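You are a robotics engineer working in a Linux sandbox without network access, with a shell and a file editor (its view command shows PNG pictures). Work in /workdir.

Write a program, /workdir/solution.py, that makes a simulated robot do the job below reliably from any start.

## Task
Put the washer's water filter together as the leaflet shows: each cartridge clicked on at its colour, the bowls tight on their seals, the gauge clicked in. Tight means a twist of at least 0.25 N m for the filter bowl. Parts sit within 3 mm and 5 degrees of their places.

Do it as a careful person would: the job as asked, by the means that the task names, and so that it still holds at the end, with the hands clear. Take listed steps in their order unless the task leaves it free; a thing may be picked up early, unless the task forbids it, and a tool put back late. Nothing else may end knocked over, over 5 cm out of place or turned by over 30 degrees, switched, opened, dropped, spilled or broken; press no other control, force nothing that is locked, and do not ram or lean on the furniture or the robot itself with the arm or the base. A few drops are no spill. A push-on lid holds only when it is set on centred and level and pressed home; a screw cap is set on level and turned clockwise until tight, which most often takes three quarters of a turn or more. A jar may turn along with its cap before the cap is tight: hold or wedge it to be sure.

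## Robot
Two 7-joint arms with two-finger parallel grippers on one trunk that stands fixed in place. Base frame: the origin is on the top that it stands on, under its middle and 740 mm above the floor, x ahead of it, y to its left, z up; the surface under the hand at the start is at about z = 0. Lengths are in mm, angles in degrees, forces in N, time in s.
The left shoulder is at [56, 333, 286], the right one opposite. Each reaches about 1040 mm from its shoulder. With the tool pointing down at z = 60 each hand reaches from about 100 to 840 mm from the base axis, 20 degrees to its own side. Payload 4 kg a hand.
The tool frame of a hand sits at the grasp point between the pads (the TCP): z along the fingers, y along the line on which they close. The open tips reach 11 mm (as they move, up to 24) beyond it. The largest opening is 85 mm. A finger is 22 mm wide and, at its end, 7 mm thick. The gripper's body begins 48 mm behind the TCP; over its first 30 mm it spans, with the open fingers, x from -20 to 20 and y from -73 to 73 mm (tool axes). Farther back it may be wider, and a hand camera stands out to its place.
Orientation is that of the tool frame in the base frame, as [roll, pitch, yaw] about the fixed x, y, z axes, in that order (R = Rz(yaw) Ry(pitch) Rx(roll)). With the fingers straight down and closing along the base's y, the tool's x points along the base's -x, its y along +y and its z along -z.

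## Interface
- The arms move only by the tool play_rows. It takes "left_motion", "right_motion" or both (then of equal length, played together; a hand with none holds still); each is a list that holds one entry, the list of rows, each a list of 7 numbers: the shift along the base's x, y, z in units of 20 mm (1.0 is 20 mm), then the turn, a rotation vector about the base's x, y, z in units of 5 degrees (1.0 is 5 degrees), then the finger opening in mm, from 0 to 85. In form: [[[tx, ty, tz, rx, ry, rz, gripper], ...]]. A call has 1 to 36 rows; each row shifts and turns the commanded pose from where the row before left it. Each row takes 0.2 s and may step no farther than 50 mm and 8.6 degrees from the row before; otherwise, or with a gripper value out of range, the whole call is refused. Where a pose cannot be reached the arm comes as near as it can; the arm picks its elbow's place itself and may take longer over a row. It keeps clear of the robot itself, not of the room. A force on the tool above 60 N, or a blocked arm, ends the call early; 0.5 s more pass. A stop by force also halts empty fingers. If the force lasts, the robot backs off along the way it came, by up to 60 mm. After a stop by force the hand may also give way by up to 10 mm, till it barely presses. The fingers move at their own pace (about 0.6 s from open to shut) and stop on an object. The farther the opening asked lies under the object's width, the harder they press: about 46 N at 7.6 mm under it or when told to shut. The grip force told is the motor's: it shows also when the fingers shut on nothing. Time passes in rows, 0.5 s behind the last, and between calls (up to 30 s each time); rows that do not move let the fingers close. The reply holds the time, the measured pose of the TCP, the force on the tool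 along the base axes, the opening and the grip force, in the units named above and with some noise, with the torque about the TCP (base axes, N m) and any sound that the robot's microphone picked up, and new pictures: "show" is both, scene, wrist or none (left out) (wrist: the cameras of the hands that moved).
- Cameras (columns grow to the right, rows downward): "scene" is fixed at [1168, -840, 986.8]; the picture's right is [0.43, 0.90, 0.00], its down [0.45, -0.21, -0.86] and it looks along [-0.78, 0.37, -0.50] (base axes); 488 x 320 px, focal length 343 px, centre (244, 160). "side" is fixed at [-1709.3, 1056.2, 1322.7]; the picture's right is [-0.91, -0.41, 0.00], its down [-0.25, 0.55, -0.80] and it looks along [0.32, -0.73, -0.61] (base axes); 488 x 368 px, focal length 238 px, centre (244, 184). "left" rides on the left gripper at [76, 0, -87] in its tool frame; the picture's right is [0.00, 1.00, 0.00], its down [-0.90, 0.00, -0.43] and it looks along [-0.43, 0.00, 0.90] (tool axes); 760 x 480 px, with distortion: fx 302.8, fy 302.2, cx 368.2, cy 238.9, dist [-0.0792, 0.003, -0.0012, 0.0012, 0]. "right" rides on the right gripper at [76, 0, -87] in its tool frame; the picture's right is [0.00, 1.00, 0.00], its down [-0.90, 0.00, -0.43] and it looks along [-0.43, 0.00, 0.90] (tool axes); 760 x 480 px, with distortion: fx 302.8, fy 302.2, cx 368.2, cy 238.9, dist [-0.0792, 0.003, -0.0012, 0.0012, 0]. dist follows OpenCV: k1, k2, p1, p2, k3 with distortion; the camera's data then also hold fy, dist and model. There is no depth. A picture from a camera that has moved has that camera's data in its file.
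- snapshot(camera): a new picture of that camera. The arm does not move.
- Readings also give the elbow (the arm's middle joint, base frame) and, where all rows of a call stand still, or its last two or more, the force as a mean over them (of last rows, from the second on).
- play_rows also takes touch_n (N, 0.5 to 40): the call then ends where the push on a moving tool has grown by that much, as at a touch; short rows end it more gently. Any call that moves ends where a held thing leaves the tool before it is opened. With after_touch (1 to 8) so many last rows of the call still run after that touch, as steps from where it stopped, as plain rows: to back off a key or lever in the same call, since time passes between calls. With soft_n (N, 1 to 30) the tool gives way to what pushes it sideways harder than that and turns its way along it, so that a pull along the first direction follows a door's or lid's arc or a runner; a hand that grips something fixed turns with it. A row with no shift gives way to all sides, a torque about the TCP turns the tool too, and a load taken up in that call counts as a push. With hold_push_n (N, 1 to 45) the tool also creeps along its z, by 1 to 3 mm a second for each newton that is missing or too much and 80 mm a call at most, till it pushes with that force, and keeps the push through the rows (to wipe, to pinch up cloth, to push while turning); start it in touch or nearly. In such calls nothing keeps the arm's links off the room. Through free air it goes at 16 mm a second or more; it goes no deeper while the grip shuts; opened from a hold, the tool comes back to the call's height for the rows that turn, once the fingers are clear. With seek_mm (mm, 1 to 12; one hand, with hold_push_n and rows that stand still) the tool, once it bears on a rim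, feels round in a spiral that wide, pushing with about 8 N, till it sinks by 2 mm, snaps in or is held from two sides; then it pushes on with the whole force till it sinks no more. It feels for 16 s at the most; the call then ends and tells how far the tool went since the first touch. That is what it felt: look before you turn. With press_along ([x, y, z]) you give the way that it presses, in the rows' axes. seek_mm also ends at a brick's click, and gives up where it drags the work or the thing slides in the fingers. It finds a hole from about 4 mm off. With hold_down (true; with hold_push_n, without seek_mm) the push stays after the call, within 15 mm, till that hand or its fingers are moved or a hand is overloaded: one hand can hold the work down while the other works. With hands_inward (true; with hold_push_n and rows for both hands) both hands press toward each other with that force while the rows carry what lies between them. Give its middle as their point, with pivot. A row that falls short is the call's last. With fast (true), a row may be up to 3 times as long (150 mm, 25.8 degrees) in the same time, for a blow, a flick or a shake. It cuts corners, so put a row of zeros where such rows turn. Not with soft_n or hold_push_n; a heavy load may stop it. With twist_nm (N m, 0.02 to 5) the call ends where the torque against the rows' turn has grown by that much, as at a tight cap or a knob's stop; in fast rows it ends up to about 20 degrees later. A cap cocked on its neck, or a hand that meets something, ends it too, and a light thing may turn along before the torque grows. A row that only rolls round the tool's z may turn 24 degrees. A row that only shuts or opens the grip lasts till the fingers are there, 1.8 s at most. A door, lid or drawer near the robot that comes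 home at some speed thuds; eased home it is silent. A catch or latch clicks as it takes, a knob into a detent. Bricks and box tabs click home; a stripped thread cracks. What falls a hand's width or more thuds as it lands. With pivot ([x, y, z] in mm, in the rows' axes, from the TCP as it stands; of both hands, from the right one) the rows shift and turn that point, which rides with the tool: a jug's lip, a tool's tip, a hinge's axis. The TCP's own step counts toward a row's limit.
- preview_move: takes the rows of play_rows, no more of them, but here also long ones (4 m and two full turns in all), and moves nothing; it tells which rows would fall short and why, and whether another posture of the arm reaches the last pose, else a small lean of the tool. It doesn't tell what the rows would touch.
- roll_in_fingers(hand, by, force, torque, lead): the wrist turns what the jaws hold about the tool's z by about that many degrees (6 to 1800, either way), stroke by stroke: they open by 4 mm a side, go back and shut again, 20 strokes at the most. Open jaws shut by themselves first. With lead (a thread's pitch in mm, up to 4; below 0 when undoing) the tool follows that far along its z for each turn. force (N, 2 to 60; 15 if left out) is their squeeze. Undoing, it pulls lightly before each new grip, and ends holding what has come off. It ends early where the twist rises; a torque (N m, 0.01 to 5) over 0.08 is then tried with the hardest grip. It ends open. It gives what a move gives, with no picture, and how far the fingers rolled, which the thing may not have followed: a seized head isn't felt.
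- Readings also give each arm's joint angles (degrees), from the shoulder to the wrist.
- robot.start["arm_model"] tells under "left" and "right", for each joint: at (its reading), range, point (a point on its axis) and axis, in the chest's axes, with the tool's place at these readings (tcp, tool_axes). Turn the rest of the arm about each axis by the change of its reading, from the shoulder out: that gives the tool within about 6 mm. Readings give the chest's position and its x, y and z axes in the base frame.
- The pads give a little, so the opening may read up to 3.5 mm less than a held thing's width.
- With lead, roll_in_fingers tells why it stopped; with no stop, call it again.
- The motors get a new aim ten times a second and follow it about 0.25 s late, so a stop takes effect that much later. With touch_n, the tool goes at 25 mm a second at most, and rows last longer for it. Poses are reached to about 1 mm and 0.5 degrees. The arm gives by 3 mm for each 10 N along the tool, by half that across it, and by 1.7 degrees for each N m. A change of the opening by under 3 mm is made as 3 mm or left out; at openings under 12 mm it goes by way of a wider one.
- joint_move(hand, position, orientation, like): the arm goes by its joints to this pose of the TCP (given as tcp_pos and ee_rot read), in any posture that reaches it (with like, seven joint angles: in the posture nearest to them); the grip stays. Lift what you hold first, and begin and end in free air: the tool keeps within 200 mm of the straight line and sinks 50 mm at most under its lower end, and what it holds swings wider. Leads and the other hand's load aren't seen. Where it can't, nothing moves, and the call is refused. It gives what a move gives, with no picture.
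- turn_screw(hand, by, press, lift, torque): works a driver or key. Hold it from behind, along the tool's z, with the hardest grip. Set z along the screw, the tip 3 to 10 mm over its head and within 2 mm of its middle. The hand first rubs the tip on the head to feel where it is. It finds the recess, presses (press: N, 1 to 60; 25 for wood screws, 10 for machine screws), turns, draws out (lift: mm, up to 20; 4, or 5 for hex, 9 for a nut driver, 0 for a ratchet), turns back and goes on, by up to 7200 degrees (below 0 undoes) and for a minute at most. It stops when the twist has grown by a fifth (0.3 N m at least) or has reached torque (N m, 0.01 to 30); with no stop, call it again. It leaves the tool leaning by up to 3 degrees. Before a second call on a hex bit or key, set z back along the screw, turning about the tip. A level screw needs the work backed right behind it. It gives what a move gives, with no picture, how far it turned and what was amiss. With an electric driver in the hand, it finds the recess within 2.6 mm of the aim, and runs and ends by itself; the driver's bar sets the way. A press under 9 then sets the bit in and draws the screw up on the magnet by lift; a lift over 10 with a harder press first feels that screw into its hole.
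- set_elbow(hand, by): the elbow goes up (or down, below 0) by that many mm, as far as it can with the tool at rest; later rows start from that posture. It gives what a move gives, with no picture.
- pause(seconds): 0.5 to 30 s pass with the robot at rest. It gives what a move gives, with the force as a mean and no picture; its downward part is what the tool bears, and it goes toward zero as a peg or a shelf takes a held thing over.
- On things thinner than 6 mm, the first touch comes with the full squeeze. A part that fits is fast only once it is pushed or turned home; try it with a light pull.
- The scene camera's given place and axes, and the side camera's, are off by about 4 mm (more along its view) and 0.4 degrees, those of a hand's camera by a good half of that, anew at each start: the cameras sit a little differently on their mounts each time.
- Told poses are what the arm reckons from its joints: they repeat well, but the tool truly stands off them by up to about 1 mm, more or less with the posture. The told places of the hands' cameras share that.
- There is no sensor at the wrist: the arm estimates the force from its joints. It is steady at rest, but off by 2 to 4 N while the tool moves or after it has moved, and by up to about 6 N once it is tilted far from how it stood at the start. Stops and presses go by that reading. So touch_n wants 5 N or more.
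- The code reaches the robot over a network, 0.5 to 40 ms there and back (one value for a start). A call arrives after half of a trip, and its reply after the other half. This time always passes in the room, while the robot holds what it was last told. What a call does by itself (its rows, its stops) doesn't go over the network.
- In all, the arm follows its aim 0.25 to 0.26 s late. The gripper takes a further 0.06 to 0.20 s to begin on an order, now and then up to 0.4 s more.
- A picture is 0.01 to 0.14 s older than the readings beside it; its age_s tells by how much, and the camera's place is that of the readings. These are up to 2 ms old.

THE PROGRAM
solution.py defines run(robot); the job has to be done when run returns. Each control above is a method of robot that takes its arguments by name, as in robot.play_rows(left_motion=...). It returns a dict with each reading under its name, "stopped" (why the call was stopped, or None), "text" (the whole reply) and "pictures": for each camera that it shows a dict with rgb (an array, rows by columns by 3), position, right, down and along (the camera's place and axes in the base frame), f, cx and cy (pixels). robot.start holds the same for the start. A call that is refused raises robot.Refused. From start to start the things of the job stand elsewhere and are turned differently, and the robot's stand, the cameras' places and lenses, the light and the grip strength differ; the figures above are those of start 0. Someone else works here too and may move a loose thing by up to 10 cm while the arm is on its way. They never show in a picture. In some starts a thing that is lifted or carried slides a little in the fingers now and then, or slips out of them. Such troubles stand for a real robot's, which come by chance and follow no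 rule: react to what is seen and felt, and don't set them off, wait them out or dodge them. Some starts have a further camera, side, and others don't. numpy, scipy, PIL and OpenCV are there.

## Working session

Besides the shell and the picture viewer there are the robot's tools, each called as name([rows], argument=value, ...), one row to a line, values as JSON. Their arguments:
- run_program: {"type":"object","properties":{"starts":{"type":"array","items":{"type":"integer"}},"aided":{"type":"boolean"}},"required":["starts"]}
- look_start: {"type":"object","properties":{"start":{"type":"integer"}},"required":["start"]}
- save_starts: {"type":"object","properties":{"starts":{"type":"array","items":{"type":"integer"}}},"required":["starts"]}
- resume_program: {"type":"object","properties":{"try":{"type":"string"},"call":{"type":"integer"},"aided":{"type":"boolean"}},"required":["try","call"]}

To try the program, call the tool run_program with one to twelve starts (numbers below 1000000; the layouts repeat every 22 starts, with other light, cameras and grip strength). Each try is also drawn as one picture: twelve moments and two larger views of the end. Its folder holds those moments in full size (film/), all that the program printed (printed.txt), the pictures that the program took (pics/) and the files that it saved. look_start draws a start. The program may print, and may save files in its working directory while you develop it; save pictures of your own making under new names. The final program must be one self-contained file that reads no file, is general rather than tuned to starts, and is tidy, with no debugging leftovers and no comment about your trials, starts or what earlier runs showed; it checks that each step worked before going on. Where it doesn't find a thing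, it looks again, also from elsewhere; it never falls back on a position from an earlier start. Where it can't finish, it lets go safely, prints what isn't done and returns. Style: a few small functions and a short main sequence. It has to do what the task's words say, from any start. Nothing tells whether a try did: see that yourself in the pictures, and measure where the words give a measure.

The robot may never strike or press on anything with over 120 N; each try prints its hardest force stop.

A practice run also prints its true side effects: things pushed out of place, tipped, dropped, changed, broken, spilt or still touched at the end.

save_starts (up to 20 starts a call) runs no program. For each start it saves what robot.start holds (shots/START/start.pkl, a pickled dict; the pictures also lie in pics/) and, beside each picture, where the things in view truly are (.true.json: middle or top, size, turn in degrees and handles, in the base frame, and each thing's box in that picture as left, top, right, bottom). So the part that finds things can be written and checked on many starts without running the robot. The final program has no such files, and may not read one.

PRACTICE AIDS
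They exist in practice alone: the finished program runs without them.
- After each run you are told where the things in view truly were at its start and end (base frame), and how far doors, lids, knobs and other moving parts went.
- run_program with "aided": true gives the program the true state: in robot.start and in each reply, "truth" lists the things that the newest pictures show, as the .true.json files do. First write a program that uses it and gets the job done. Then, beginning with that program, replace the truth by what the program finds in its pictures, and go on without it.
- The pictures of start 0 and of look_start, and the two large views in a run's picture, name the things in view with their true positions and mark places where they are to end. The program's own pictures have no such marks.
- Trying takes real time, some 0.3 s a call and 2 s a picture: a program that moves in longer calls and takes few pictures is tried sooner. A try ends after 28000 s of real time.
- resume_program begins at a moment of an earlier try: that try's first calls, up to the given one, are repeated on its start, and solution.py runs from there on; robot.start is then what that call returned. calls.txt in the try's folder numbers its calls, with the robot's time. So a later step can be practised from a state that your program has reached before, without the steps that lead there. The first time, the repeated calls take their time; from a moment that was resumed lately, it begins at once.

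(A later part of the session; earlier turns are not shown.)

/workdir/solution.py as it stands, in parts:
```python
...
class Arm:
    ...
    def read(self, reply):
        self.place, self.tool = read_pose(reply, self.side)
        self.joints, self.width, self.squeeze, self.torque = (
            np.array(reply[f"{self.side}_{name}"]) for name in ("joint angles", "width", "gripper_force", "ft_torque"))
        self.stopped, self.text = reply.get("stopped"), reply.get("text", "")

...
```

```bash
cd /workdir && cat src/g_plan.py src/d_search.py
```

```text
# ---------------------------------------------------------------- choosing grasps and postures

SPINS = turn(UP, np.arange(0, 360, 15))
RISE = 110
WRIST_BALLS = body_balls(85)[12:]


@dataclass
class Grasps:
    """Poses of the tool in a part's frame, how undesirable each is, and the opening with which it comes."""
    places: np.ndarray
    tools: np.ndarray
    costs: np.ndarray
    openings: np.ndarray

    def around(self, thing):
        """Every grasp at every spin about the thing's axis, in the base frame."""
        axes = frame(thing.axis, UP if thing.lies else Y) @ SPINS
        return thing.centre + apply(axes, self.places[:, None]), axes @ self.tools[:, None]


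@dataclass(eq=False)
class Way:
    """A pose of an arm's tool, and the posture from which the tool comes straight down to it."""
    cost: float
    arm: Arm
    place: np.ndarray
    tool: np.ndarray
    opening: float
    hover: np.ndarray


def grasps_of(kind):
    """Rings are taken by their wall and the other parts across their axis, leaning by some angle from it."""
    radius, half = SIZES[kind]
    if kind == "ring":
        rows = [(25.5 * X, tip_reach(6) - 2.3 - max(lean, 0) / 20, frame(turn(Y, lean) @ -UP, side * X), abs(lean), 16)
                for lean, side in product((0, 8, 15, 22, -10, -20, -30, -40, -50), (1, -1))]
    else:
        rows, heights = [], {"gauge": [8.5], "bowl": (8, 22, 33)}.get(kind, (8, 22))
        for lean, side, height, depth, spare in product((0, 15, 30, 45, 55, 65, 80, 130), (1, -1), heights, (0, 7, 14, 19), (14, 7)):
            cost = lean / 10 + 8 * (side < 0 and lean > 20) + (14 - spare) + 8 * (height > 22)
            cost += depth / 2 * (kind != "gauge" or lean > 20)
            behind = (half - height) * abs(np.cos(np.radians(lean))) - depth
            if (depth < 15 or lean < 20) and behind < min(26, 42 - radius * np.sin(np.radians(lean))):
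                rows.append(((height if lean < 90 else 1 if kind == "gauge" else -height) * UP, depth,
                             frame(turn(Y, -lean) @ -UP, side * Y), cost, 2 * radius + spare))
        if kind in CARTRIDGES:
            rows += [(0 * UP, 3, frame(X, side * UP), 10, 85) for side in (1, -1)]
    points, depths, tools, costs, openings = map(np.array, zip(*rows))
    return Grasps(points - depths[:, None] * tools[:, :, 2], tools, costs, openings)


def held_grasp(arm, opening):
    tool = arm.held.axes.T
    return Grasps(-(tool @ arm.held.centre)[None], tool[None], np.zeros(1), np.array([opening]))


def lowest_point(places, tools, balls):
    return places[..., 2] + (tools[..., 2, :] @ balls[:, :3].T - balls[:, 3]).min(-1)


def way_up(tools):
    """The steepest direction that is square to the closing line; along it the open fingers slip past a part."""
    return unit(UP - tools[..., 2:, 1] * tools[..., 1])


def crowding(places, tools, balls, solids, floor, rise):
    """How near the hand comes to the solids on its way down to the poses; infinite where it would meet one."""
    costs = np.where(lowest_point(places, tools, balls) > floor, 0.0, np.inf)
    for lifts in ([0], [lift for lift in (0, 8, 17, 28, 42, 60, 85, 110) if lift <= rise]):
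        free = np.isfinite(costs)
        centres = places[free][:, None] + balls[:, :3] @ flipped(tools[free])
        path = np.array(lifts)[:, None] * way_up(tools[free])[:, None]
        centres, costs[free] = np.float32(centres[:, None] + path[:, :, None]), 0
        for solid in solids:
            near = solid.distance(centres[:, 0]).min(-1) < rise + 70 if len(lifts) > 1 else slice(None)
            gaps = np.full(len(centres), 99.0)
            gaps[near] = (solid.distance(centres[near]) - balls[:, 3]).min((1, 2))
            costs[free] += np.where(gaps > 0, 40 * np.exp(-np.abs(gaps) / 5), np.inf)
    return costs


def strain(arm, joints, solids):
    """How near a posture is to the joints' limits, and its links to the solids."""
    centres, radii = arm.chain.balls(joints, WRIST_BALLS)
    slack, gap = arm.chain.slack(joints), np.minimum(arm.chain.freedom(centres, radii),
                                                     clearance(centres[..., :15, :], radii[:15], solids))
    return np.where((slack > 4) & (gap > 0), 25 * np.exp(-np.abs(slack) / 8) + 30 * np.exp(-np.abs(gap) / 15), np.inf)


def misgiving(arm, places, tools):
    """How much the poses resemble those with which this arm has had a setback."""
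    return sum(15 * np.exp(10 * (np.abs(tools[..., 1] @ way.tool[:, 1]) + tools[..., 2] @ way.tool[:, 2] - 2)
                           - norm(places - way.place) / 40) for way in arm.misses)


def cheapest_of_each(groups, costs, count):
    order = np.lexsort((costs, groups))
    rank = np.arange(len(order)) - np.searchsorted(groups[order], groups[order])
    return order[(rank < count) & np.isfinite(costs[order])]


def find_ways(arms, places, tools, openings, solids, floor=2, rise=RISE):
    """For each arm and each row of poses, the cheapest way to one pose of that row."""
    costs, floor = np.zeros(places.shape[:2]), np.broadcast_to(floor, places.shape[:2])
    for opening in set(openings):
        rows = np.equal(openings, opening)
        costs[rows] = crowding(places[rows], tools[rows], hand_balls(opening), solids, floor[rows], rise)
    rows = np.nonzero(np.isfinite(costs))[0]
    places, tools, costs, ways = *(values[np.isfinite(costs)] for values in (places, tools, costs)), {}
    costs, hovers = costs + angle_between(tools[..., 2], -UP) / 12, places + rise * way_up(tools)
    for arm in arms:
        others = arm.foreign(solids)
        index, joints = arm.chain.postures(places, tools)
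        total = (costs + misgiving(arm, places, tools))[index] + norm((joints - arm.joints) * JOINT_WEIGHTS) / 25
        keep = cheapest_of_each(rows[index], total + 25 * np.exp(-arm.chain.slack(joints) / 8), 60)
        index, total, joints = index[keep], total[keep] + strain(arm, joints[keep], others), joints[keep]
        keep = cheapest_of_each(rows[index], total, 8)
        index, (hover, miss) = index[keep], arm.chain.follow(joints[keep], hovers[index[keep]], tools[index[keep]])
        total = np.where(miss < 1, total[keep] + strain(arm, hover, others) / 2, np.inf)
        for i in cheapest_of_each(rows[index], total, 1):
            row = rows[index[i]]
            ways[arm.side, row] = Way(total[i], arm, places[index[i]], tools[index[i]], openings[row], hover[i])
    return ways


def cheapest(ways, purpose):
    ways = list(ways)
    if not ways:
        raise Setback(f"no arm can {purpose}")
    return min(ways, key=lambda way: way.cost)


# ---------------------------------------------------------------- finding things

CELL = 4
CORNER, CELLS = np.array([-100.0, -760, 0]), (200, 356, 32)
CUES = ("red", "yellow", "wood", "dark", "white", "blue", "tint", "edges", "paper")


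def ramp(value, low, high):
    return np.clip((value - low) / (high - low), 0, 1)


def table_tone(views):
    """The table's colour in one camera's pictures; all other colours are judged against it."""
    spots = lattice(range(100, 450, 10), range(-500, 450, 10), [0])
    tones = np.vstack([view.look_up(view.tones, spots)[view.look_up(view.clear, spots) == 1] for view in views])
    return np.median(tones - tones[:, 1:2], 0) + np.median(tones[:, 1])


def cue_maps(view, table):
    tones = view.tones - table
    light = tones[..., 1]
    warm, cool = tones[..., 0] - light, tones[..., 2] - light
    colour = np.hypot(warm - 0.05, cool)
    bright = cv2.morphologyEx(tones[..., 0] - 2 * np.maximum(colour - 0.1, 0), cv2.MORPH_TOPHAT, np.ones((71, 71)))
    tint = cv2.morphologyEx(tones[..., 0], cv2.MORPH_BLACKHAT, np.ones((101, 101)))
    slope = np.hypot(*np.gradient(light))
    return np.dstack([ramp(tones @ RED, 0.15, 0.45), ramp(tones @ YELLOW, 0.45, 0.75), ramp(warm - cool, 0.2, 0.4),
                      ramp(-light - 1.5 * colour, 0.3, 0.65),
                      ramp(bright, 0.05, 0.3) * ramp(colour, 0.25, 0.12) * ramp(light, -0.1, 0.2),
                      ramp(tones @ BLUE, 0.2, 0.5), ramp(tint, 0.1, 0.3), cv2.blur(ramp(slope, 0.015, 0.05), (3, 3)),
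                      ramp(warm, 0.02, 0.065) * ramp(warm, 0.22, 0.16)])


def cell_points():
    return np.float32(CORNER + CELL * np.moveaxis(np.indices(CELLS, np.float32), 0, -1))


def cue_volumes(views):
    """For each cue and each cell of the room above the table: in what share of the pictures it shows there."""
    points, total = cell_points(), np.zeros(CELLS + (len(CUES) + 1,), np.float32)
    for view in views:
        table = table_tone([other for other in views if other.mount is view.mount])
        maps = np.float32(np.dstack([cue_maps(view, table), np.ones_like(view.clear)]) * view.clear[..., None])
        total += view.look_up(maps, points)
    return {cue: total[..., i] / np.maximum(total[..., -1], 3) for i, cue in enumerate(CUES)}


def tube(radius, heights, count=8):
    return np.vstack([radius * spokes(count) + height * UP for height in heights])


def lying(step):
    return frame(heading(np.arange(0, 360, step)), UP)


def patterns(kind):
    """How a thing shows in the volumes: its stances, their heights and (cue, weight, points) terms."""
    upright = np.eye(3)[None]
    if kind == "head":
        body = np.vstack([lattice((-116, -42, 42, 116), (-28, -12, 12, 27), [36]), NECKS + [0, -28, 36]])
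        rest = np.vstack([lattice((-128, 128), (-40, 25), [36]), lattice(range(-100, 101, 40), (-58, 46), [36]),
                          NECKS + LABEL + 14 * X, NECKS + LABEL - 14 * X])
        return [(turn(UP, np.arange(0, 360, 3)), (0, 0), [("blue", 1, body), ("blue", -1, rest),
                                                          ("wood", 0.2, PORT + tube(7, [22], 4))])]
    if kind == "leaflet":
        margins = np.vstack([lattice([10], range(-200, 201, 40), [0]), lattice((35, 60, 85, 110), (-203, 203), [0])])
        beside = lattice((10, 40, 70, 100), (-235, -218, 218, 235), [0])
        return [(turn(UP, np.arange(-36, 37, 2)), (0, 0), [("paper", 1, margins @ PAGE.T), ("paper", -1, beside @ PAGE.T),
                                                          ("paper", -1, lattice([-8], range(-200, 201, 50), [0]))])]
    if kind == "ring":
        tilted = frame(UP + np.vstack([[0, 0, 0], 0.35 * spokes(6), 0.9 * spokes(8)]), Y)
        return [(tilted, (0, 60), [("red", 1, tube(25.5, [0], 16)), ("red", -0.5, tube(14, [0])), ("red", -0.5, tube(36, [0]))])]
    if kind == "gauge":
        leaning = frame(UP + 1.3 * spokes(12), UP)
        dial = [("white", 1, tube(10, [15])), ("white", -1, tube(26, [15], 12))]
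        stem = [("yellow", 1, tube(2, (-12, -6, 0), 3)), ("yellow", -1, tube(14, (-10, 9))), ("tint", 0.3, tube(13, [9]))]
        return [(np.vstack([upright, leaning]), (12, 60), dial), (upright * [1, -1, -1], (16, 28), stem),
                *((stances, (16, 56), stem) for stances in np.split(lying(15), 8))]
    cue, (radius, half) = {"sediment": "white", "carbon": "dark", "resin": "yellow", "bowl": "tint"}[kind], SIZES[kind]
    along = np.linspace(7 - half, half - 7, 5)
    flanks = np.vstack([lattice((-radius - 9, radius + 9), [0], along), lattice((-8, 8), [0], (-half - 11, half + 11))])
    body = [(cue, 1, lattice((7 - radius, radius - 7), [0], along)), (cue, -1, flanks)]
    standing = (upright, (half, half + 50), [(cue, 1, tube(radius - 7, along[::2], 4)), (cue, -1, tube(radius + 10, along[::2], 6))])
    if kind != "bowl":
        return [standing, (lying(12)[:15], (radius, radius + 50), body)]
    collar = [("blue", 1, tube(26, [-38], 12)), ("blue", -0.5, tube(24, (-58, -18), 6))]
    upturned = (upright * [1, -1, -1], standing[1], collar + standing[2])
    return [standing, upturned] + [(lying(12), (24, 76), collar + [(cue, share * weight, points) for _, weight, points in body])
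                                   for share in (0.3, 1.5)]


def match_pattern(volumes, stances, heights, terms):
    """For each place on the table: the best score of the pattern, and its stance and height."""
    pad = int(max(norm(points).max() for _, _, points in terms) / CELL) + 2
    padded = {cue: np.pad(np.moveaxis(volumes[cue], 2, 0), pad, "edge") for cue, _, _ in terms}
    low, high = np.array(heights) // CELL

    def mean(volume, points):
        cells = np.int32(np.round(points / CELL)) + pad
        return sum(volume[z + low:z + high + 1, x:x + CELLS[0], y:y + CELLS[1]] for x, y, z in cells) / len(cells)

    best, chosen, level = np.zeros((3,) + CELLS[:2])
    for index, stance in enumerate(stances):
        score = sum(weight * mean(padded[cue], points @ stance.T) for cue, weight, points in terms)
        better = score.max(0) > best
        best[better], chosen[better], level[better] = score[:, better].max(0), index, score[:, better].argmax(0) + low
    return best, np.int32(chosen), level


def candidates(kind, volumes, taken):
    """The likeliest poses of a thing outside of the taken solids; match holds the pattern's score."""
    found, count = [], 3 + (110 if kind in SIZES else 3) // len(patterns(kind))
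    margin = {"bowl": 16, **dict.fromkeys(CARTRIDGES, 6)}.get(kind, 0)
    for stances, heights, terms in patterns(kind):
        best, chosen, level = match_pattern(volumes, stances, heights, terms)
        peaks = np.argwhere((best == ndimage.maximum_filter(best, 7)) & (best > 0.12))
        things = [Thing(kind, CORNER + CELL * np.array([x, y, level[x, y]]), stances[chosen[x, y]], best[x, y]) for x, y in peaks]
        things = [thing for thing in things if all(solid.distance(thing.centre) > margin for solid in taken)]
        found += sorted(things, key=lambda thing: -thing.match)[:count]
    return found


def refine(thing, views, spread, tries, basis=np.eye(3)):
    """Fit again from nearby poses, as one fit may stop at the wrong edges."""
    rng = np.random.default_rng(0)
    for jolt in rng.normal(size=(tries, 6)) * spread * 0.6:
        other = fit(thing.moved(basis @ jolt[:3], basis @ jolt[3:]), views, spread, basis)
        thing = max(thing, other, key=lambda one: one.match)
    return thing


def search(kind, views, volumes, count=1, taken=(), spread=FREE, likely=()):
    """The best distinct finds of a kind, judged by their colours and their outline. In a likely pose less of that has to show."""
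    def merit(score, thing):
        return thing.match + 0.2 * score + (min(thing.lowest + 4, 0) / 20 if kind in SIZES else 0)

    rough = [(guess.match, fit(guess, views, spread)) for guess in candidates(kind, volumes, taken)]
    rough = sorted(rough, key=lambda pair: -merit(*pair))[:3 * count + 1]
    fine, found = [(score, refine(thing, views, spread, 5)) for score, thing in rough], []
    fine += [(0, replace(seen, match=seen.match + 0.12)) for seen in (fit(thing, views, CLOSE) for thing in likely)]
    for _, thing in sorted(fine, key=lambda pair: -merit(*pair)):
        if all(norm(thing.centre - other.centre) > 30 and norm(thing.foot - other.foot) > 25 for other in found):
            found.append(thing)
        if len(found) == count:
            break
    return found


def mean_tone(points, views):
    """The log RGB of a patch in each picture that shows all of it."""
    return np.array([view.look_up(view.tones, points).mean(0) for view in views if view.look_up(view.clear, points).min() == 1])


def label_order(head, views):
    """The kind of cartridge for each neck, by the colours of the labels: orange, white and black."""
    patches = [head.at(neck + LABEL + lattice(range(-24, 25, 4), (-4, 0, 4), [0])) for neck in NECKS]
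    tones = np.array([np.median(mean_tone(patch, views), 0) for patch in patches])
    orange = (tones @ YELLOW).argmax()
    white = np.where(np.arange(3) == orange, -np.inf, tones @ LIGHT).argmax()
    return ["resin" if i == orange else "sediment" if i == white else "carbon" for i in range(3)]


def hole_shade(cartridge, views):
    """How much darker the middle of the end that goes down is than its rim, or None where no picture tells."""
    shades = []
    for view in views:
        if angle_between(view.eye - cartridge.foot, -cartridge.axis) < 68:
            rim, middle = (mean_tone(cartridge.at(tube(radius, [-39], 12)), [view]) for radius in (11.5, 2.5))
            if len(rim) and len(middle):
                shades.append((rim - middle)[0] @ LIGHT)
    return np.median(shades) if shades else None


def table_sides(volumes):
    """Where the table ends on the right and on the left."""
    lines, ys = volumes["edges"][50:-20, :, 0].mean(0), CORNER[1] + CELL * np.arange(CELLS[1])
    return [ys[(lines * (side * ys > 420)).argmax()] for side in (-1, 1)]


def laundry(volumes, taken):
    """The heap of blue cloth on the table, as the widest drum that fits into it."""
    spots = cell_points()[:, :, 5]
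    cloth = (volumes["blue"][:, :, 5] > 0.4) & (clearance(spots[..., None, :] + 40 * UP, 0, taken) > 10)
    room = CELL * ndimage.distance_transform_edt(np.pad(ndimage.binary_closing(cloth, iterations=2), 1))[1:-1, 1:-1]
    widest = np.unravel_index(room.argmax(), room.shape)
    return [Cylinder(spots[widest] * [1, 1, 0], UP, room.max(), 90)] if room.max() > 55 else []


def clearings(volumes, taken):
    """Spots on the table with nothing but bare table around them."""
    busy = (volumes["edges"][:, :, 0] > 0.45) | (volumes["wood"][:, :, 2] > 0.4) | (volumes["blue"][:, :, 2] > 0.4)
    room, spots = CELL * ndimage.distance_transform_edt(~busy)[::8, ::8], cell_points()[::8, ::8, 0]
    return np.float64(spots[(room > 48) & (clearance(spots[..., None, :] + 99 * UP, 0, taken) > 70) & (np.abs(spots[..., 0] - 330) < 230)])
```

```bash
cd /workdir && cat src/b_shapes.py src/c_views.py; cat dev.sh; cat exp/dev.py
```

```text
# ---------------------------------------------------------------- the things, each in its own frame
# A part's z axis points up when it is fitted. The head's origin lies on the table under its middle neck.

CARTRIDGES = ("sediment", "carbon", "resin")
SIZES = {"ring": (27.5, 2), "bowl": (27, 45), "gauge": (19, 16.5), **dict.fromkeys(CARTRIDGES, (16, 39))}
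NECKS = np.array([[-85.0, 0, 0], [0, 0, 0], [85, 0, 0]])
PORT = np.array([-42.5, -75, 0])
LABEL = np.array([0, -40, 36.0])
BLOCK_TOP, NECK_TOP, SPIGOT_TOP, PORT_TOP, RAIL_TOP = 36, 52, 60, 24, 17
PAGE = turn(Y, -60)

# Weights on log RGB that make a material brighter than what is around it; ANY takes every contrast.
RED, YELLOW, BLUE, LIGHT, ANY = np.array([[1, -1.6, 0.6], [0.3, 0.7, -1], [-1, 0, 1], [0.6, 0.3, 0.1], [0, 0, 0]])


@dataclass(eq=False)
class Thing:
    kind: str
    centre: np.ndarray
    axes: np.ndarray
    match: float = 0
    directed: bool = False

    @property
    def axis(self):
        return self.axes[:, 2]

    @property
    def lies(self):
        return abs(self.axis[2]) < 0.9

    @property
    def foot(self):
        """The middle of the end that goes onto the head."""
        return self.centre - SIZES[self.kind][1] * self.axis

    @property
    def lowest(self):
        radius, half = SIZES[self.kind]
        rims = [(4.8, -half), (radius, 1), (radius, 16)] if self.kind == "gauge" else [(radius, -half), (radius, half)]
        return self.centre[2] + min(along * self.axis[2] - out * norm(self.axis[:2]) for out, along in rims)

    def at(self, points):
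        return self.centre + points @ self.axes.T

    def moved(self, shift, swing):
        return replace(self, centre=self.centre + shift, axes=from_rotvec(swing) @ self.axes)

    def reversed(self):
        return replace(self, axes=self.axes * [1, -1, -1])

    def box(self, centre, half):
        return Box(self.at(np.array(centre, float)), self.axes, half)

    def solid(self, give=0):
        return Cylinder(self.centre, self.axis, *np.subtract(SIZES[self.kind], give))

    def balls(self):
        radius, half = SIZES[self.kind]
        if self.kind == "ring":
            return np.c_[self.at(25 * spokes(12)), np.full(12, 6)]
        return np.c_[self.at(np.linspace(-1, 1, 4)[:, None] * (half - radius / 2) * UP), np.full(4, radius + 3)]


def spokes(count):
    return heading(np.arange(count) * 360 / count)


def lattice(xs, ys, zs):
    return np.array(list(product(xs, ys, zs)), float)


def edge(points, outward, along, tone, keep=slice(None)):
    """Rows of point, outward direction, tangent and tone that describe a visible edge."""
    return np.hstack(np.broadcast_arrays(points, outward, along, tone))[keep]


def circle(centre, radius, tone, count=24, keep=slice(None)):
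    out = spokes(count)
    return edge(centre + radius * out, out, np.cross(UP, out), tone, keep)


def rectangle(centre, half_x, half_y, tone, spacing=12):
    sides = []
    for out, along, reach, span in ((X, Y, half_x, half_y), (Y, X, half_y, half_x)):
        steps = np.linspace(-0.85, 0.85, max(int(2 * span / spacing), 2))[:, None] * span * along
        sides += [edge(centre + sign * reach * out + steps, sign * out, along, tone) for sign in (1, -1)]
    return np.vstack(sides)


def silhouette(eye, radius, low, high, tone, ends):
    """The outline of a cylinder about the z axis as seen from the eye; ends tells how far each rim is rounded."""
    edges, out, away = [np.empty((0, 12))], spokes(28), np.hypot(*eye[:2])
    if away > radius:
        heights = np.linspace(low + 2 + ends.get(-1, 0), high - 2 - ends.get(1, 0), int((high - low) / 6) + 2)[:, None] * UP
        for side in heading(np.degrees(np.arctan2(eye[1], eye[0]) + np.arccos(radius / away) * np.array([1, -1]))):
            edges.append(edge(radius * side + heights, side, UP, tone))
    for end, fillet in ends.items():
        core = (radius - fillet) * out + ((high if end > 0 else low) - end * fillet) * UP
        side = unit(np.cross(np.cross(UP, out), eye - core))
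        side *= np.sign(dot(side, out))[:, None]
        edges.append(edge(core + fillet * side, side, np.cross(UP, out), tone, end * side[:, 2] > 0))
    return np.vstack(edges)


def collar_outline(eye, radius=27.3, low=-45, high=-29.5):
    """A bowl's blue collar. Its far side shows dark through the glass, unless the near side hides it."""
    edges, out = [silhouette(eye, radius, low, high, BLUE, {})], spokes(36)
    for end, height in ((-1, low), (1, high)):
        rays = eye - radius * out - height * UP
        through = -2 * radius * dot(out, rays) / dot(rays[:, :2], rays[:, :2])
        hidden = (through > 0) & (np.abs(end * through * rays[:, 2] + (high - low + 1.5) / 2) < (high - low + 1.5) / 2)
        edges.append(edge(eye - rays, end * UP, np.cross(UP, out), np.where(through[:, None] > 0, -LIGHT, BLUE),
                          ~hidden & (np.abs(dot(out, unit(rays))) > 0.08)))
    return np.vstack(edges)


def head_outline(eye):
    edges = [circle(PORT + PORT_TOP * UP, 5.8, -LIGHT, 12), rectangle(np.array([0, -29.5, 3]), 135, 70, ANY, 20)]
    edges[1] = edges[1][edges[1][:, 1] < -75]
    block = rectangle(np.array([0, -8.0, BLOCK_TOP]), 120, 41, BLUE, 16)
    edges.append(block[(dot(eye - block[:, :3], block[:, 3:6]) < 0) & (block[:, 1] < -20)])
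    for neck in NECKS:
        far = spokes(20) @ unit((eye - neck) * [1, 1, 0]) < -0.1
        edges += [rectangle(neck + LABEL, 26, 6, -BLUE, 8), circle(neck + 51 * UP, 22.7, LIGHT, 20, far),
                  circle(neck + 51 * UP, 19, -LIGHT, 20)]
    return np.vstack(edges)


def outline(kind, eye):
    """The edges by which a thing is measured, as seen from the eye."""
    if kind == "head":
        return head_outline(eye)
    if kind == "leaflet":
        page = rectangle(np.array([152.0, 0, 0]), 146, 209, ANY, 12)
        return (page[page[:, 0] < 150].reshape(-1, 4, 3) @ PAGE.T * [[1], [1], [1], [0]]).reshape(-1, 12)
    if kind == "ring":
        out = spokes(32)
        across = unit(np.cross(np.cross(UP, out), eye - 25.5 * out))
        return np.vstack([edge(25.5 * out + 2 * side, side, np.cross(UP, out), RED) for side in (across, -across)])
    if kind == "bowl":
        return np.vstack([collar_outline(eye), silhouette(eye, 26.5, -29, 45, -LIGHT, {1: 5.5}),
                          silhouette(eye, 24.5, 20, 38, -LIGHT, {1: 0})])
    if kind == "gauge":
        dial = circle(16.5 * UP, 17.3, LIGHT, keep=slice(24 * (eye[2] > 0.2 * norm(eye))))
        stem = silhouette(eye, 4.8, -16.5, -3, YELLOW, {-1: 0})
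        return np.vstack([silhouette(eye, 19.3, 1, 16, ANY, {-1: 0, 1: 1}), dial, stem[:len(stem) * (eye[2] < 0.4 * norm(eye))]])
    return silhouette(eye, 16.3, -38.7, 38.7, {"sediment": ANY, "carbon": -LIGHT, "resin": YELLOW}[kind], {-1: 1.5, 1: 1.5})


def head_solids(head):
    """The flat tops are left a little low, so that fingertips may come down on them."""
    necks = [Cylinder(head.at(neck), UP, radius, top) for neck in NECKS for radius, top in ((22.7, NECK_TOP), (6, SPIGOT_TOP))]
    return necks + [head.box((0, -8, 0), (120, 41, BLOCK_TOP - 2)), head.box((0, -29.5, 0), (135, 70, 2)),
                    head.box((0, 0, 0), (138, 11, 30)), head.box(PORT, (11, 11, PORT_TOP))]


def around_head(head):
    return head.box((0, -15, 0), (150, 85, 150))


def leaflet_solids(leaflet):
    page = Box(leaflet.at(PAGE @ [150, 0, -20]), leaflet.axes @ PAGE, (155, 216, 20))
    return [page, leaflet.box((142, 0, 70), (57, 216, 70))]


def span(low, high):
    return Box(np.add(low, high) / 2, np.eye(3), np.subtract(high, low) / 2)


def ironing_solids(table_side):
    """The ironing board and its iron, which stand just beyond the table's left side."""
    return [span((-800, table_side + 8, -100), (370, 1100, 140)), span((40, table_side + 55, 0), (245, 1100, 295))]


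# ---------------------------------------------------------------- measuring in pictures

class View:
    """A picture of a hand camera. mount is that camera's error (shift and turn), shared by its pictures."""

    def __init__(self, picture, mount, hand):
        self.lens, self.mount = picture, mount
        u, _, v = np.linalg.svd([picture["right"], picture["down"], picture["along"]])
        self.told_axes = (u @ v).T
        self.tones = np.log(cv2.GaussianBlur(np.float32(picture["rgb"]), (0, 0), 0.7) + 4)
        self.clear = np.zeros(self.tones.shape[:2], np.float32)
        self.clear[3:-3, 3:-3] = 1
        self.clear = self.without(hand).clear

    def without(self, balls):
        """The same view with all that these balls hide left out."""
        view, shell = copy(self), unit(lattice(*[(-2, -1, 1, 2)] * 3))
        view.clear = self.clear.copy()
        for ball in balls:
            points = ball[:3] + ball[3] * shell
            if (unit(points - self.eye) @ self.axes[:, 2] > 0.25).all():
                cv2.fillConvexPoly(view.clear, cv2.convexHull(np.int32(self.project(points))), 0)
        return view

    @property
    def eye(self):
        return self.lens["position"] + self.told_axes @ self.mount[:3]

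    @property
    def axes(self):
        return self.told_axes @ from_rotvec(self.mount[3:])

    def project(self, points):
        lens, local = self.lens, (points - self.eye.astype(points.dtype)) @ self.axes.astype(points.dtype)
        x, y = (np.clip(local[..., i] / np.maximum(local[..., 2], 1), -1.9, 1.9) for i in (0, 1))
        k1, k2, p1, p2, k3 = map(float, lens.get("dist", np.zeros(5)))
        r = x * x + y * y
        gain = 1 + r * (k1 + r * (k2 + r * k3))
        u = lens["f"] * (x * gain + 2 * p1 * x * y + p2 * (r + 2 * x * x)) + lens["cx"]
        v = lens.get("fy", lens["f"]) * (y * gain + p1 * (r + 2 * y * y) + 2 * p2 * x * y) + lens["cy"]
        return np.stack([np.where(local[..., 2] > 1, u, -99), v], -1)

    def look_up(self, image, points):
        return sample(image, self.project(points))


def sample(image, pixels, method=cv2.INTER_LINEAR):
    grid = np.float32(pixels).reshape(len(pixels), -1, 2)
    return cv2.remap(image, grid, None, method).reshape(pixels.shape[:-1] + image.shape[2:])


def trace(thing, view, reach):
    """Follow a thing's outline in a picture, up to reach mm to either side.

    Gives the points in view, how each moves across its edge (pixels per mm), how far off its edge
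    was found (pixels) and how distinct that is (0 to 1).
    """
    edges = outline(thing.kind, (view.eye - thing.centre) @ thing.axes)
    points, outward, along = thing.at(edges[:, :3]), edges[:, 3:6] @ thing.axes.T, edges[:, 6:9] @ thing.axes.T
    pixels = view.project(points)
    rates = (view.project(points[:, None] + 0.1 * np.eye(3)) - pixels[:, None]) / 0.1
    normal = unit(apply(flipped(rates), along)[:, ::-1] * [1, -1])
    normal *= np.sign(dot(apply(rates, normal), outward))[:, None]
    steps = np.linspace(-1, 1, 33)
    offsets = steps * np.maximum(reach * view.lens["f"] / norm(points - view.eye), 2.5)[:, None]
    inner, outer = (sample(view.tones, pixels[:, None] + (offsets + side)[..., None] * normal[:, None], cv2.INTER_CUBIC)
                    for side in (-0.8, 0.8))
    tones = edges[:, None, 9:]
    contrast = np.where(tones.any(-1), dot(inner - outer, tones), 0.6 * norm(inner - outer))
    contrast *= sample(view.clear, pixels[:, None] + offsets[..., None] * normal[:, None])
    best = (np.sqrt(np.maximum(contrast, 0)) * np.exp(-steps ** 2 / 2)).argmax(1)
    rows, seen = np.arange(len(best)), sample(view.clear, pixels) > 0.99
    distinct = np.clip(contrast[rows, best] / 0.06 - 0.3, 0, 1)
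    return points[seen], apply(rates, normal)[seen], offsets[rows, best][seen], distinct[seen]


def leverage(points, rates, pivot):
    return np.c_[rates, np.radians(np.cross(points - pivot, rates))]


def robust_step(rates, misses, weights, scale, spread, so_far):
    """Least squares that discounts outliers and keeps so_far plus the step within its spread."""
    stiffness, step = 1 / np.square(spread), np.zeros(len(so_far))
    for _ in range(6):
        trust = rates.T * weights / (1 + ((misses - rates @ step) / scale) ** 2)
        step = np.linalg.solve(trust @ rates + np.diag(stiffness), trust @ misses - stiffness * so_far)
    return step


FREE, CLOSE, FLAT = (10, 10, 10, 10, 10, 10), (2, 2, 4, 3, 3, 3), (10, 10, 1e-3, 1e-3, 1e-3, 10)


def fit(thing, views, spread=FREE, basis=np.eye(3), reaches=(6, 5, 4, 3, 2, 2, 1.5)):
    """Move a thing till its outline lies on the edges in the pictures; its match tells how much of it does."""
    moved, basis = np.zeros(6), np.kron(np.eye(2), basis)
    for reach in reaches:
        points, rates, misses, distinct = map(np.concatenate, zip(*(trace(thing, view, reach) for view in views)))
        scale = np.maximum(0.3 * reach * norm(rates), 0.6)
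        step = robust_step(leverage(points, rates, thing.centre) @ basis, misses, distinct, scale, spread, moved)
        thing, moved = thing.moved(*(basis @ step).reshape(2, 3)), moved + step
    hits = distinct * (np.abs(misses) < np.maximum(norm(rates), 1))
    return replace(thing, match=hits.sum() / max(len(hits), 24, 12 * len(views)))


def calibrate(head, views, mounts):
    """Find the head's pose together with the errors of the cameras' mounts, which are corrected in place."""
    spread = np.r_[FLAT, np.tile([2, 2, 4, 0.3, 0.3, 0.3], len(mounts))]
    for mount in mounts:
        mount[:] = 0
    for reach in (7, 6, 5, 4, 3, 2, 2, 1.5, 1.5):
        rows = []
        for view in views:
            points, rates, misses, distinct = trace(head, view, reach)
            own = -leverage(points, rates, view.eye) @ np.kron(np.eye(2), view.axes)
            rows.append(np.c_[leverage(points, rates, head.centre),
                              np.hstack([own * (mount is view.mount) for mount in mounts]), misses, distinct])
        rows = np.vstack(rows)
        step = robust_step(rows[:, :-2], *rows[:, -2:].T, 0.35 * reach, spread, np.r_[np.zeros(6), np.ravel(mounts)])
        head = head.moved(step[:3], step[3:6])
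        for mount, change in zip(mounts, step[6:].reshape(-1, 6)):
            mount += change
    return fit(head, views, FLAT, reaches=(1.5,))
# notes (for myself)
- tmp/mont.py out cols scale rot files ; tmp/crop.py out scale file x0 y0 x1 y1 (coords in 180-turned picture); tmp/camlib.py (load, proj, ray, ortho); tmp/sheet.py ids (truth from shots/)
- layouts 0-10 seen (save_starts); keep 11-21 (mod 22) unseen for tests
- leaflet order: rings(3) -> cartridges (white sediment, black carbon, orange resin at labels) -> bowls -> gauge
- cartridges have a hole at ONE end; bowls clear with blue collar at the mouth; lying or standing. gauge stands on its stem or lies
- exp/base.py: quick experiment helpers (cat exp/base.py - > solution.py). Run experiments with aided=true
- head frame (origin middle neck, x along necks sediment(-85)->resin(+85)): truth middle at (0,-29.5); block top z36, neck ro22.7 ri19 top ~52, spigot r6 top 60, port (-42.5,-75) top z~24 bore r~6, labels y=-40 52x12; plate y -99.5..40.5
< truncated lines 307-309 >
#!/bin/sh
cat src/*.py exp/dev.py $@ > solution.py && python3 -c "import solution"


import sys as _sys, time as _time
np.set_printoptions(precision=1, suppress=True, linewidth=220)
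_NAME = {'ring': 'seal ring', 'bowl': 'filter bowl', 'gauge': 'pressure gauge', 'head': 'filter head', 'leaflet': 'filter leaflet'}
_S = {'t': 0, 'truth': [], 'n': 0}
class _Spy:
    def __init__(s, r): s.r, s.start, s.Refused = r, r.start, r.Refused
    def _log(s, tag, side, f, k):
        _S['n'] += 1
        try: r = f(**k)
        except s.r.Refused as e:
            print(f"  #{_S['n']} {tag} {side} REFUSED {e}"); raise
        if r.get('truth'): _S['truth'] = r['truth']
        if tag == 'snap': print(f"  #{_S['n']} snap {side}"); return r
        _S['t'] = r['time_s']
        extra = [l[:150] for l in r['text'].split('\n') if not l.startswith(('head pan', 'left_', 'right_', 'chest', 'time_s', 'truth', 'stopped')) and 'joints allow' not in l and l.strip()]
        g = lambda n: r[side + '_' + n]
        print(f"  #{_S['n']} {tag} {side[0]} t{r['time_s']:.0f} p{g('tcp_pos')} F{g('contact_force')} Tz{g('ft_torque')[2]} w{g('width')}/{g('gripper_force')}",
              ('q%s dq%d' % (np.round(g('joint angles')).astype(int).tolist(), np.abs(np.subtract(g('joint angles'), k['like'])).max())) if 'like' in k else '',
              (r['stopped'] or '').split('hand):')[-1][:60], *extra)
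        return r
    def play_rows(s, **k):
        side = 'left' if 'left_motion' in k else 'right'; rows = k[side + '_motion'][0]; d = np.sum(rows, 0)
        return s._log(f"rows{np.round(d[:3] * 20, 1).tolist()}r{norm(d[3:6] * 5):.0f}o{rows[0][6]:.0f}" + ''.join(f" {a[:4]}{b}" for a, b in k.items() if 'motion' not in a and a != 'press_along'), side, s.r.play_rows, k)
    def joint_move(s, **k): return s._log('jm', k['hand'], s.r.joint_move, k)
    def snapshot(s, **k): return s._log('snap', k['camera'], s.r.snapshot, k)
def _err(t):
    c = t.at(np.array({'leaflet': [99.5, 0, 133], 'head': [0, -29.5, 30]}.get(t.kind, [0, 0, 0.])))
    ts = [u for u in _S['truth'] if u['name'] == _NAME.get(t.kind, t.kind + ' cartridge')]
    s = f"{t.kind} m{t.match:.2f} at{c} tilt{angle_between(t.axis, UP):.1f}"
    if ts:
        u = min(ts, key=lambda u: norm(c - u['centre'])); s += f" err{c - u['centre']} truetilt{u.get('tilt')}"
    return s
def _wrap(name, after=None):
    f = globals()[name]
    def g(*a, **k):
        if after is None: print(f"== {name} t{_S['t']:.0f}", *[x.kind for x in a if isinstance(x, (Thing, Step))], *[f"{x.arm.side} cost{x.cost:.0f} open{x.opening} tilt{angle_between(x.tool[:, 2], -UP):.0f} place{x.place}" for x in a if isinstance(x, Way)])
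        r = f(*a, **k)
        if after: after(r, *a)
        return r
    globals()[name] = g
for _n in ('pick_up', 'set_on', 'put_down', 'press_home', 'screw_tight', 'feel_top', 'nudge_ring', 'draw_out', 'set_on_anew', 'look_at_ends', 'clear_hands', 'withdraw'): _wrap(_n)
def _fit(r, *a):
    who = _sys._getframe(2).f_code.co_name
    if who in ('find_again', 'measure_head'): print('   >', who, _err(r), 'moved', r.centre - a[0].centre)
_wrap('fit', _fit)
import pickle as _pk
_REC = []
def _pack(v): return dict(lens={k: x for k, x in v.lens.items() if k != 'rgb'}, png=cv2.imencode('.png', np.asarray(v.lens['rgb']))[1], mount=v.mount.copy(), clear=cv2.imencode('.png', np.uint8(v.clear))[1], side=id(v.mount))
def _save(**k):
    _REC.append(dict(k, n=_S['n'], truth=_S['truth'])); _pk.dump(_REC[-1], open('rec_%04d_%s.pkl' % (_S['n'], k['what']), 'wb'))
_mh = measure_held
def measure_held(arm, view):
    _save(what='held', view=_pack(view), place=arm.place, tool=arm.tool, held=vars(arm.held).copy(), width=arm.width)
    return _mh(arm, view)
_wrap('measure_held', lambda r, arm, v: print('   > held', _err(arm.part), 'in tool', arm.held.centre, np.round(arm.held.axis, 2).tolist()))
_wrap('twist_at_rest', lambda r, *a: print('   > twist %.2f' % r, [(u['centre'], u['yaw']) for u in _S['truth'] if u['name'] in ('filter bowl', 'filter head') and norm(np.subtract(u['centre'], a[0].place)) < 140]))
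_wrap('look_at_ring', lambda r, sc, st: print('   > RING', len(r[0]), len(r[1]), [(u['centre'], u['tilt']) for u in _S['truth'] if u['name'] == 'seal ring' and norm(u['centre'] - st.seat(sc.head).centre) < 50]))
_wrap('hole_vote', lambda r, *a: print('   > vote', a[1].kind, '%.2f' % r))
_read = Scene.read_table
def _read_table(self, views):
    t0 = _time.time()
    if self.phases: _save(what='survey', views=[_pack(v) for v in views], head=vars(self.head).copy(), phases=[[vars(s).copy() for s in p] for p in self.phases])
    try: _read(self, views)
    finally: print('== survey %.0fs' % (_time.time() - t0), np.array(self.table_sides), self.rails, *['\n   > ' + _err(t) for t in [self.head] * bool(self.head) + self.loose], '\n   > leaflet', [b.centre for b in self.leaflet])
Scene.read_table = _read_table
_run = run
def run(robot):
    try: _run(_Spy(robot))
    finally: print('END t', _S['t'])
def _tb(f):
    def g(*a):
        try: return f(*a)
        except Setback: raise
        except Exception:
            import traceback; print('BUG', traceback.format_exc()); raise
    return g
fit_next_part, clear_hands, Scene.survey = _tb(fit_next_part), _tb(clear_hands), _tb(Scene.survey)
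_pair = cheapest_pair
_PAIRS = []
def cheapest_pair(*a):
    r = _pair(*a); _PAIRS.append(round(float(r[0]), 0)); return r
_choose = choose
def choose(scene):
    _PAIRS.clear(); t0 = _time.time()
    try: return _choose(scene)
    finally: print('== choose %.0fs' % (_time.time() - t0), _PAIRS)
```

```bash
cd /workdir && cat > tmp/unused.py <<'E'
import ast,re,collections,sys
src=open('solution.py').read(); t=ast.parse(src)
loads=collections.Counter()
for n in ast.walk(t):
    if isinstance(n,ast.Name) and isinstance(n.ctx,ast.Load): loads[n.id]+=1
    if isinstance(n,ast.Attribute) and isinstance(n.ctx,ast.Load): loads[n.attr]+=1
    if isinstance(n,ast.keyword) and n.arg: loads['kw:'+n.arg]+=1
for n in ast.walk(t):
    if isinstance(n,(ast.FunctionDef,ast.ClassDef)) and not loads[n.name] and not n.name.startswith('__'): print('def',n.name)
    if isinstance(n,ast.Name) and isinstance(n.ctx,ast.Store) and not loads[n.id] and n.id!='_': print('name',n.id,n.lineno)
    if isinstance(n,ast.Attribute) and isinstance(n.ctx,ast.Store) and not loads[n.attr]: print('attr',n.attr,n.lineno)
    if isinstance(n,ast.alias) and not loads[n.asname or n.name]: print('import',n.name)
    if isinstance(n,ast.FunctionDef):
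        used={m.id for m in ast.walk(n) if isinstance(m,ast.Name) and isinstance(m.ctx,ast.Load)}
        for a in n.args.args:
            if a.arg not in used and a.arg!='self': print('arg',n.name,a.arg)
        for m in ast.walk(n):
            if isinstance(m,ast.Name) and isinstance(m.ctx,ast.Store) and m.id not in used and m.id!='_': print('local',n.name,m.id)
L=[(n.end_lineno-n.lineno+1,n.name) for n in ast.walk(t) if isinstance(n,ast.FunctionDef)]
print(sorted(L)[::-1][:8], len(L)); print(max(map(len,src.split('\n'))))
E
python3 tmp/unused.py; cat runs/037_start16/printed.txt; tail -3 runs/037_start16/calls.txt; df -h /workdir | tail -1; du -sh runs
```

```text
def run
[(34, 'patterns'), (30, 'screw_tight'), (25, 'choose'), (24, 'pick_up'), (23, 'trace'), (22, 'find_ways'), (19, 'read_table'), (19, 'outline')] 187
139
Setback: the bowl is not where it was
The filter is assembled.
599 1257.7 s joint_move
600 1260.2 s joint_move
601 1261.8 s joint_move
/dev/vda        252G  7.9G   74G  10% /
6.2G	runs
```

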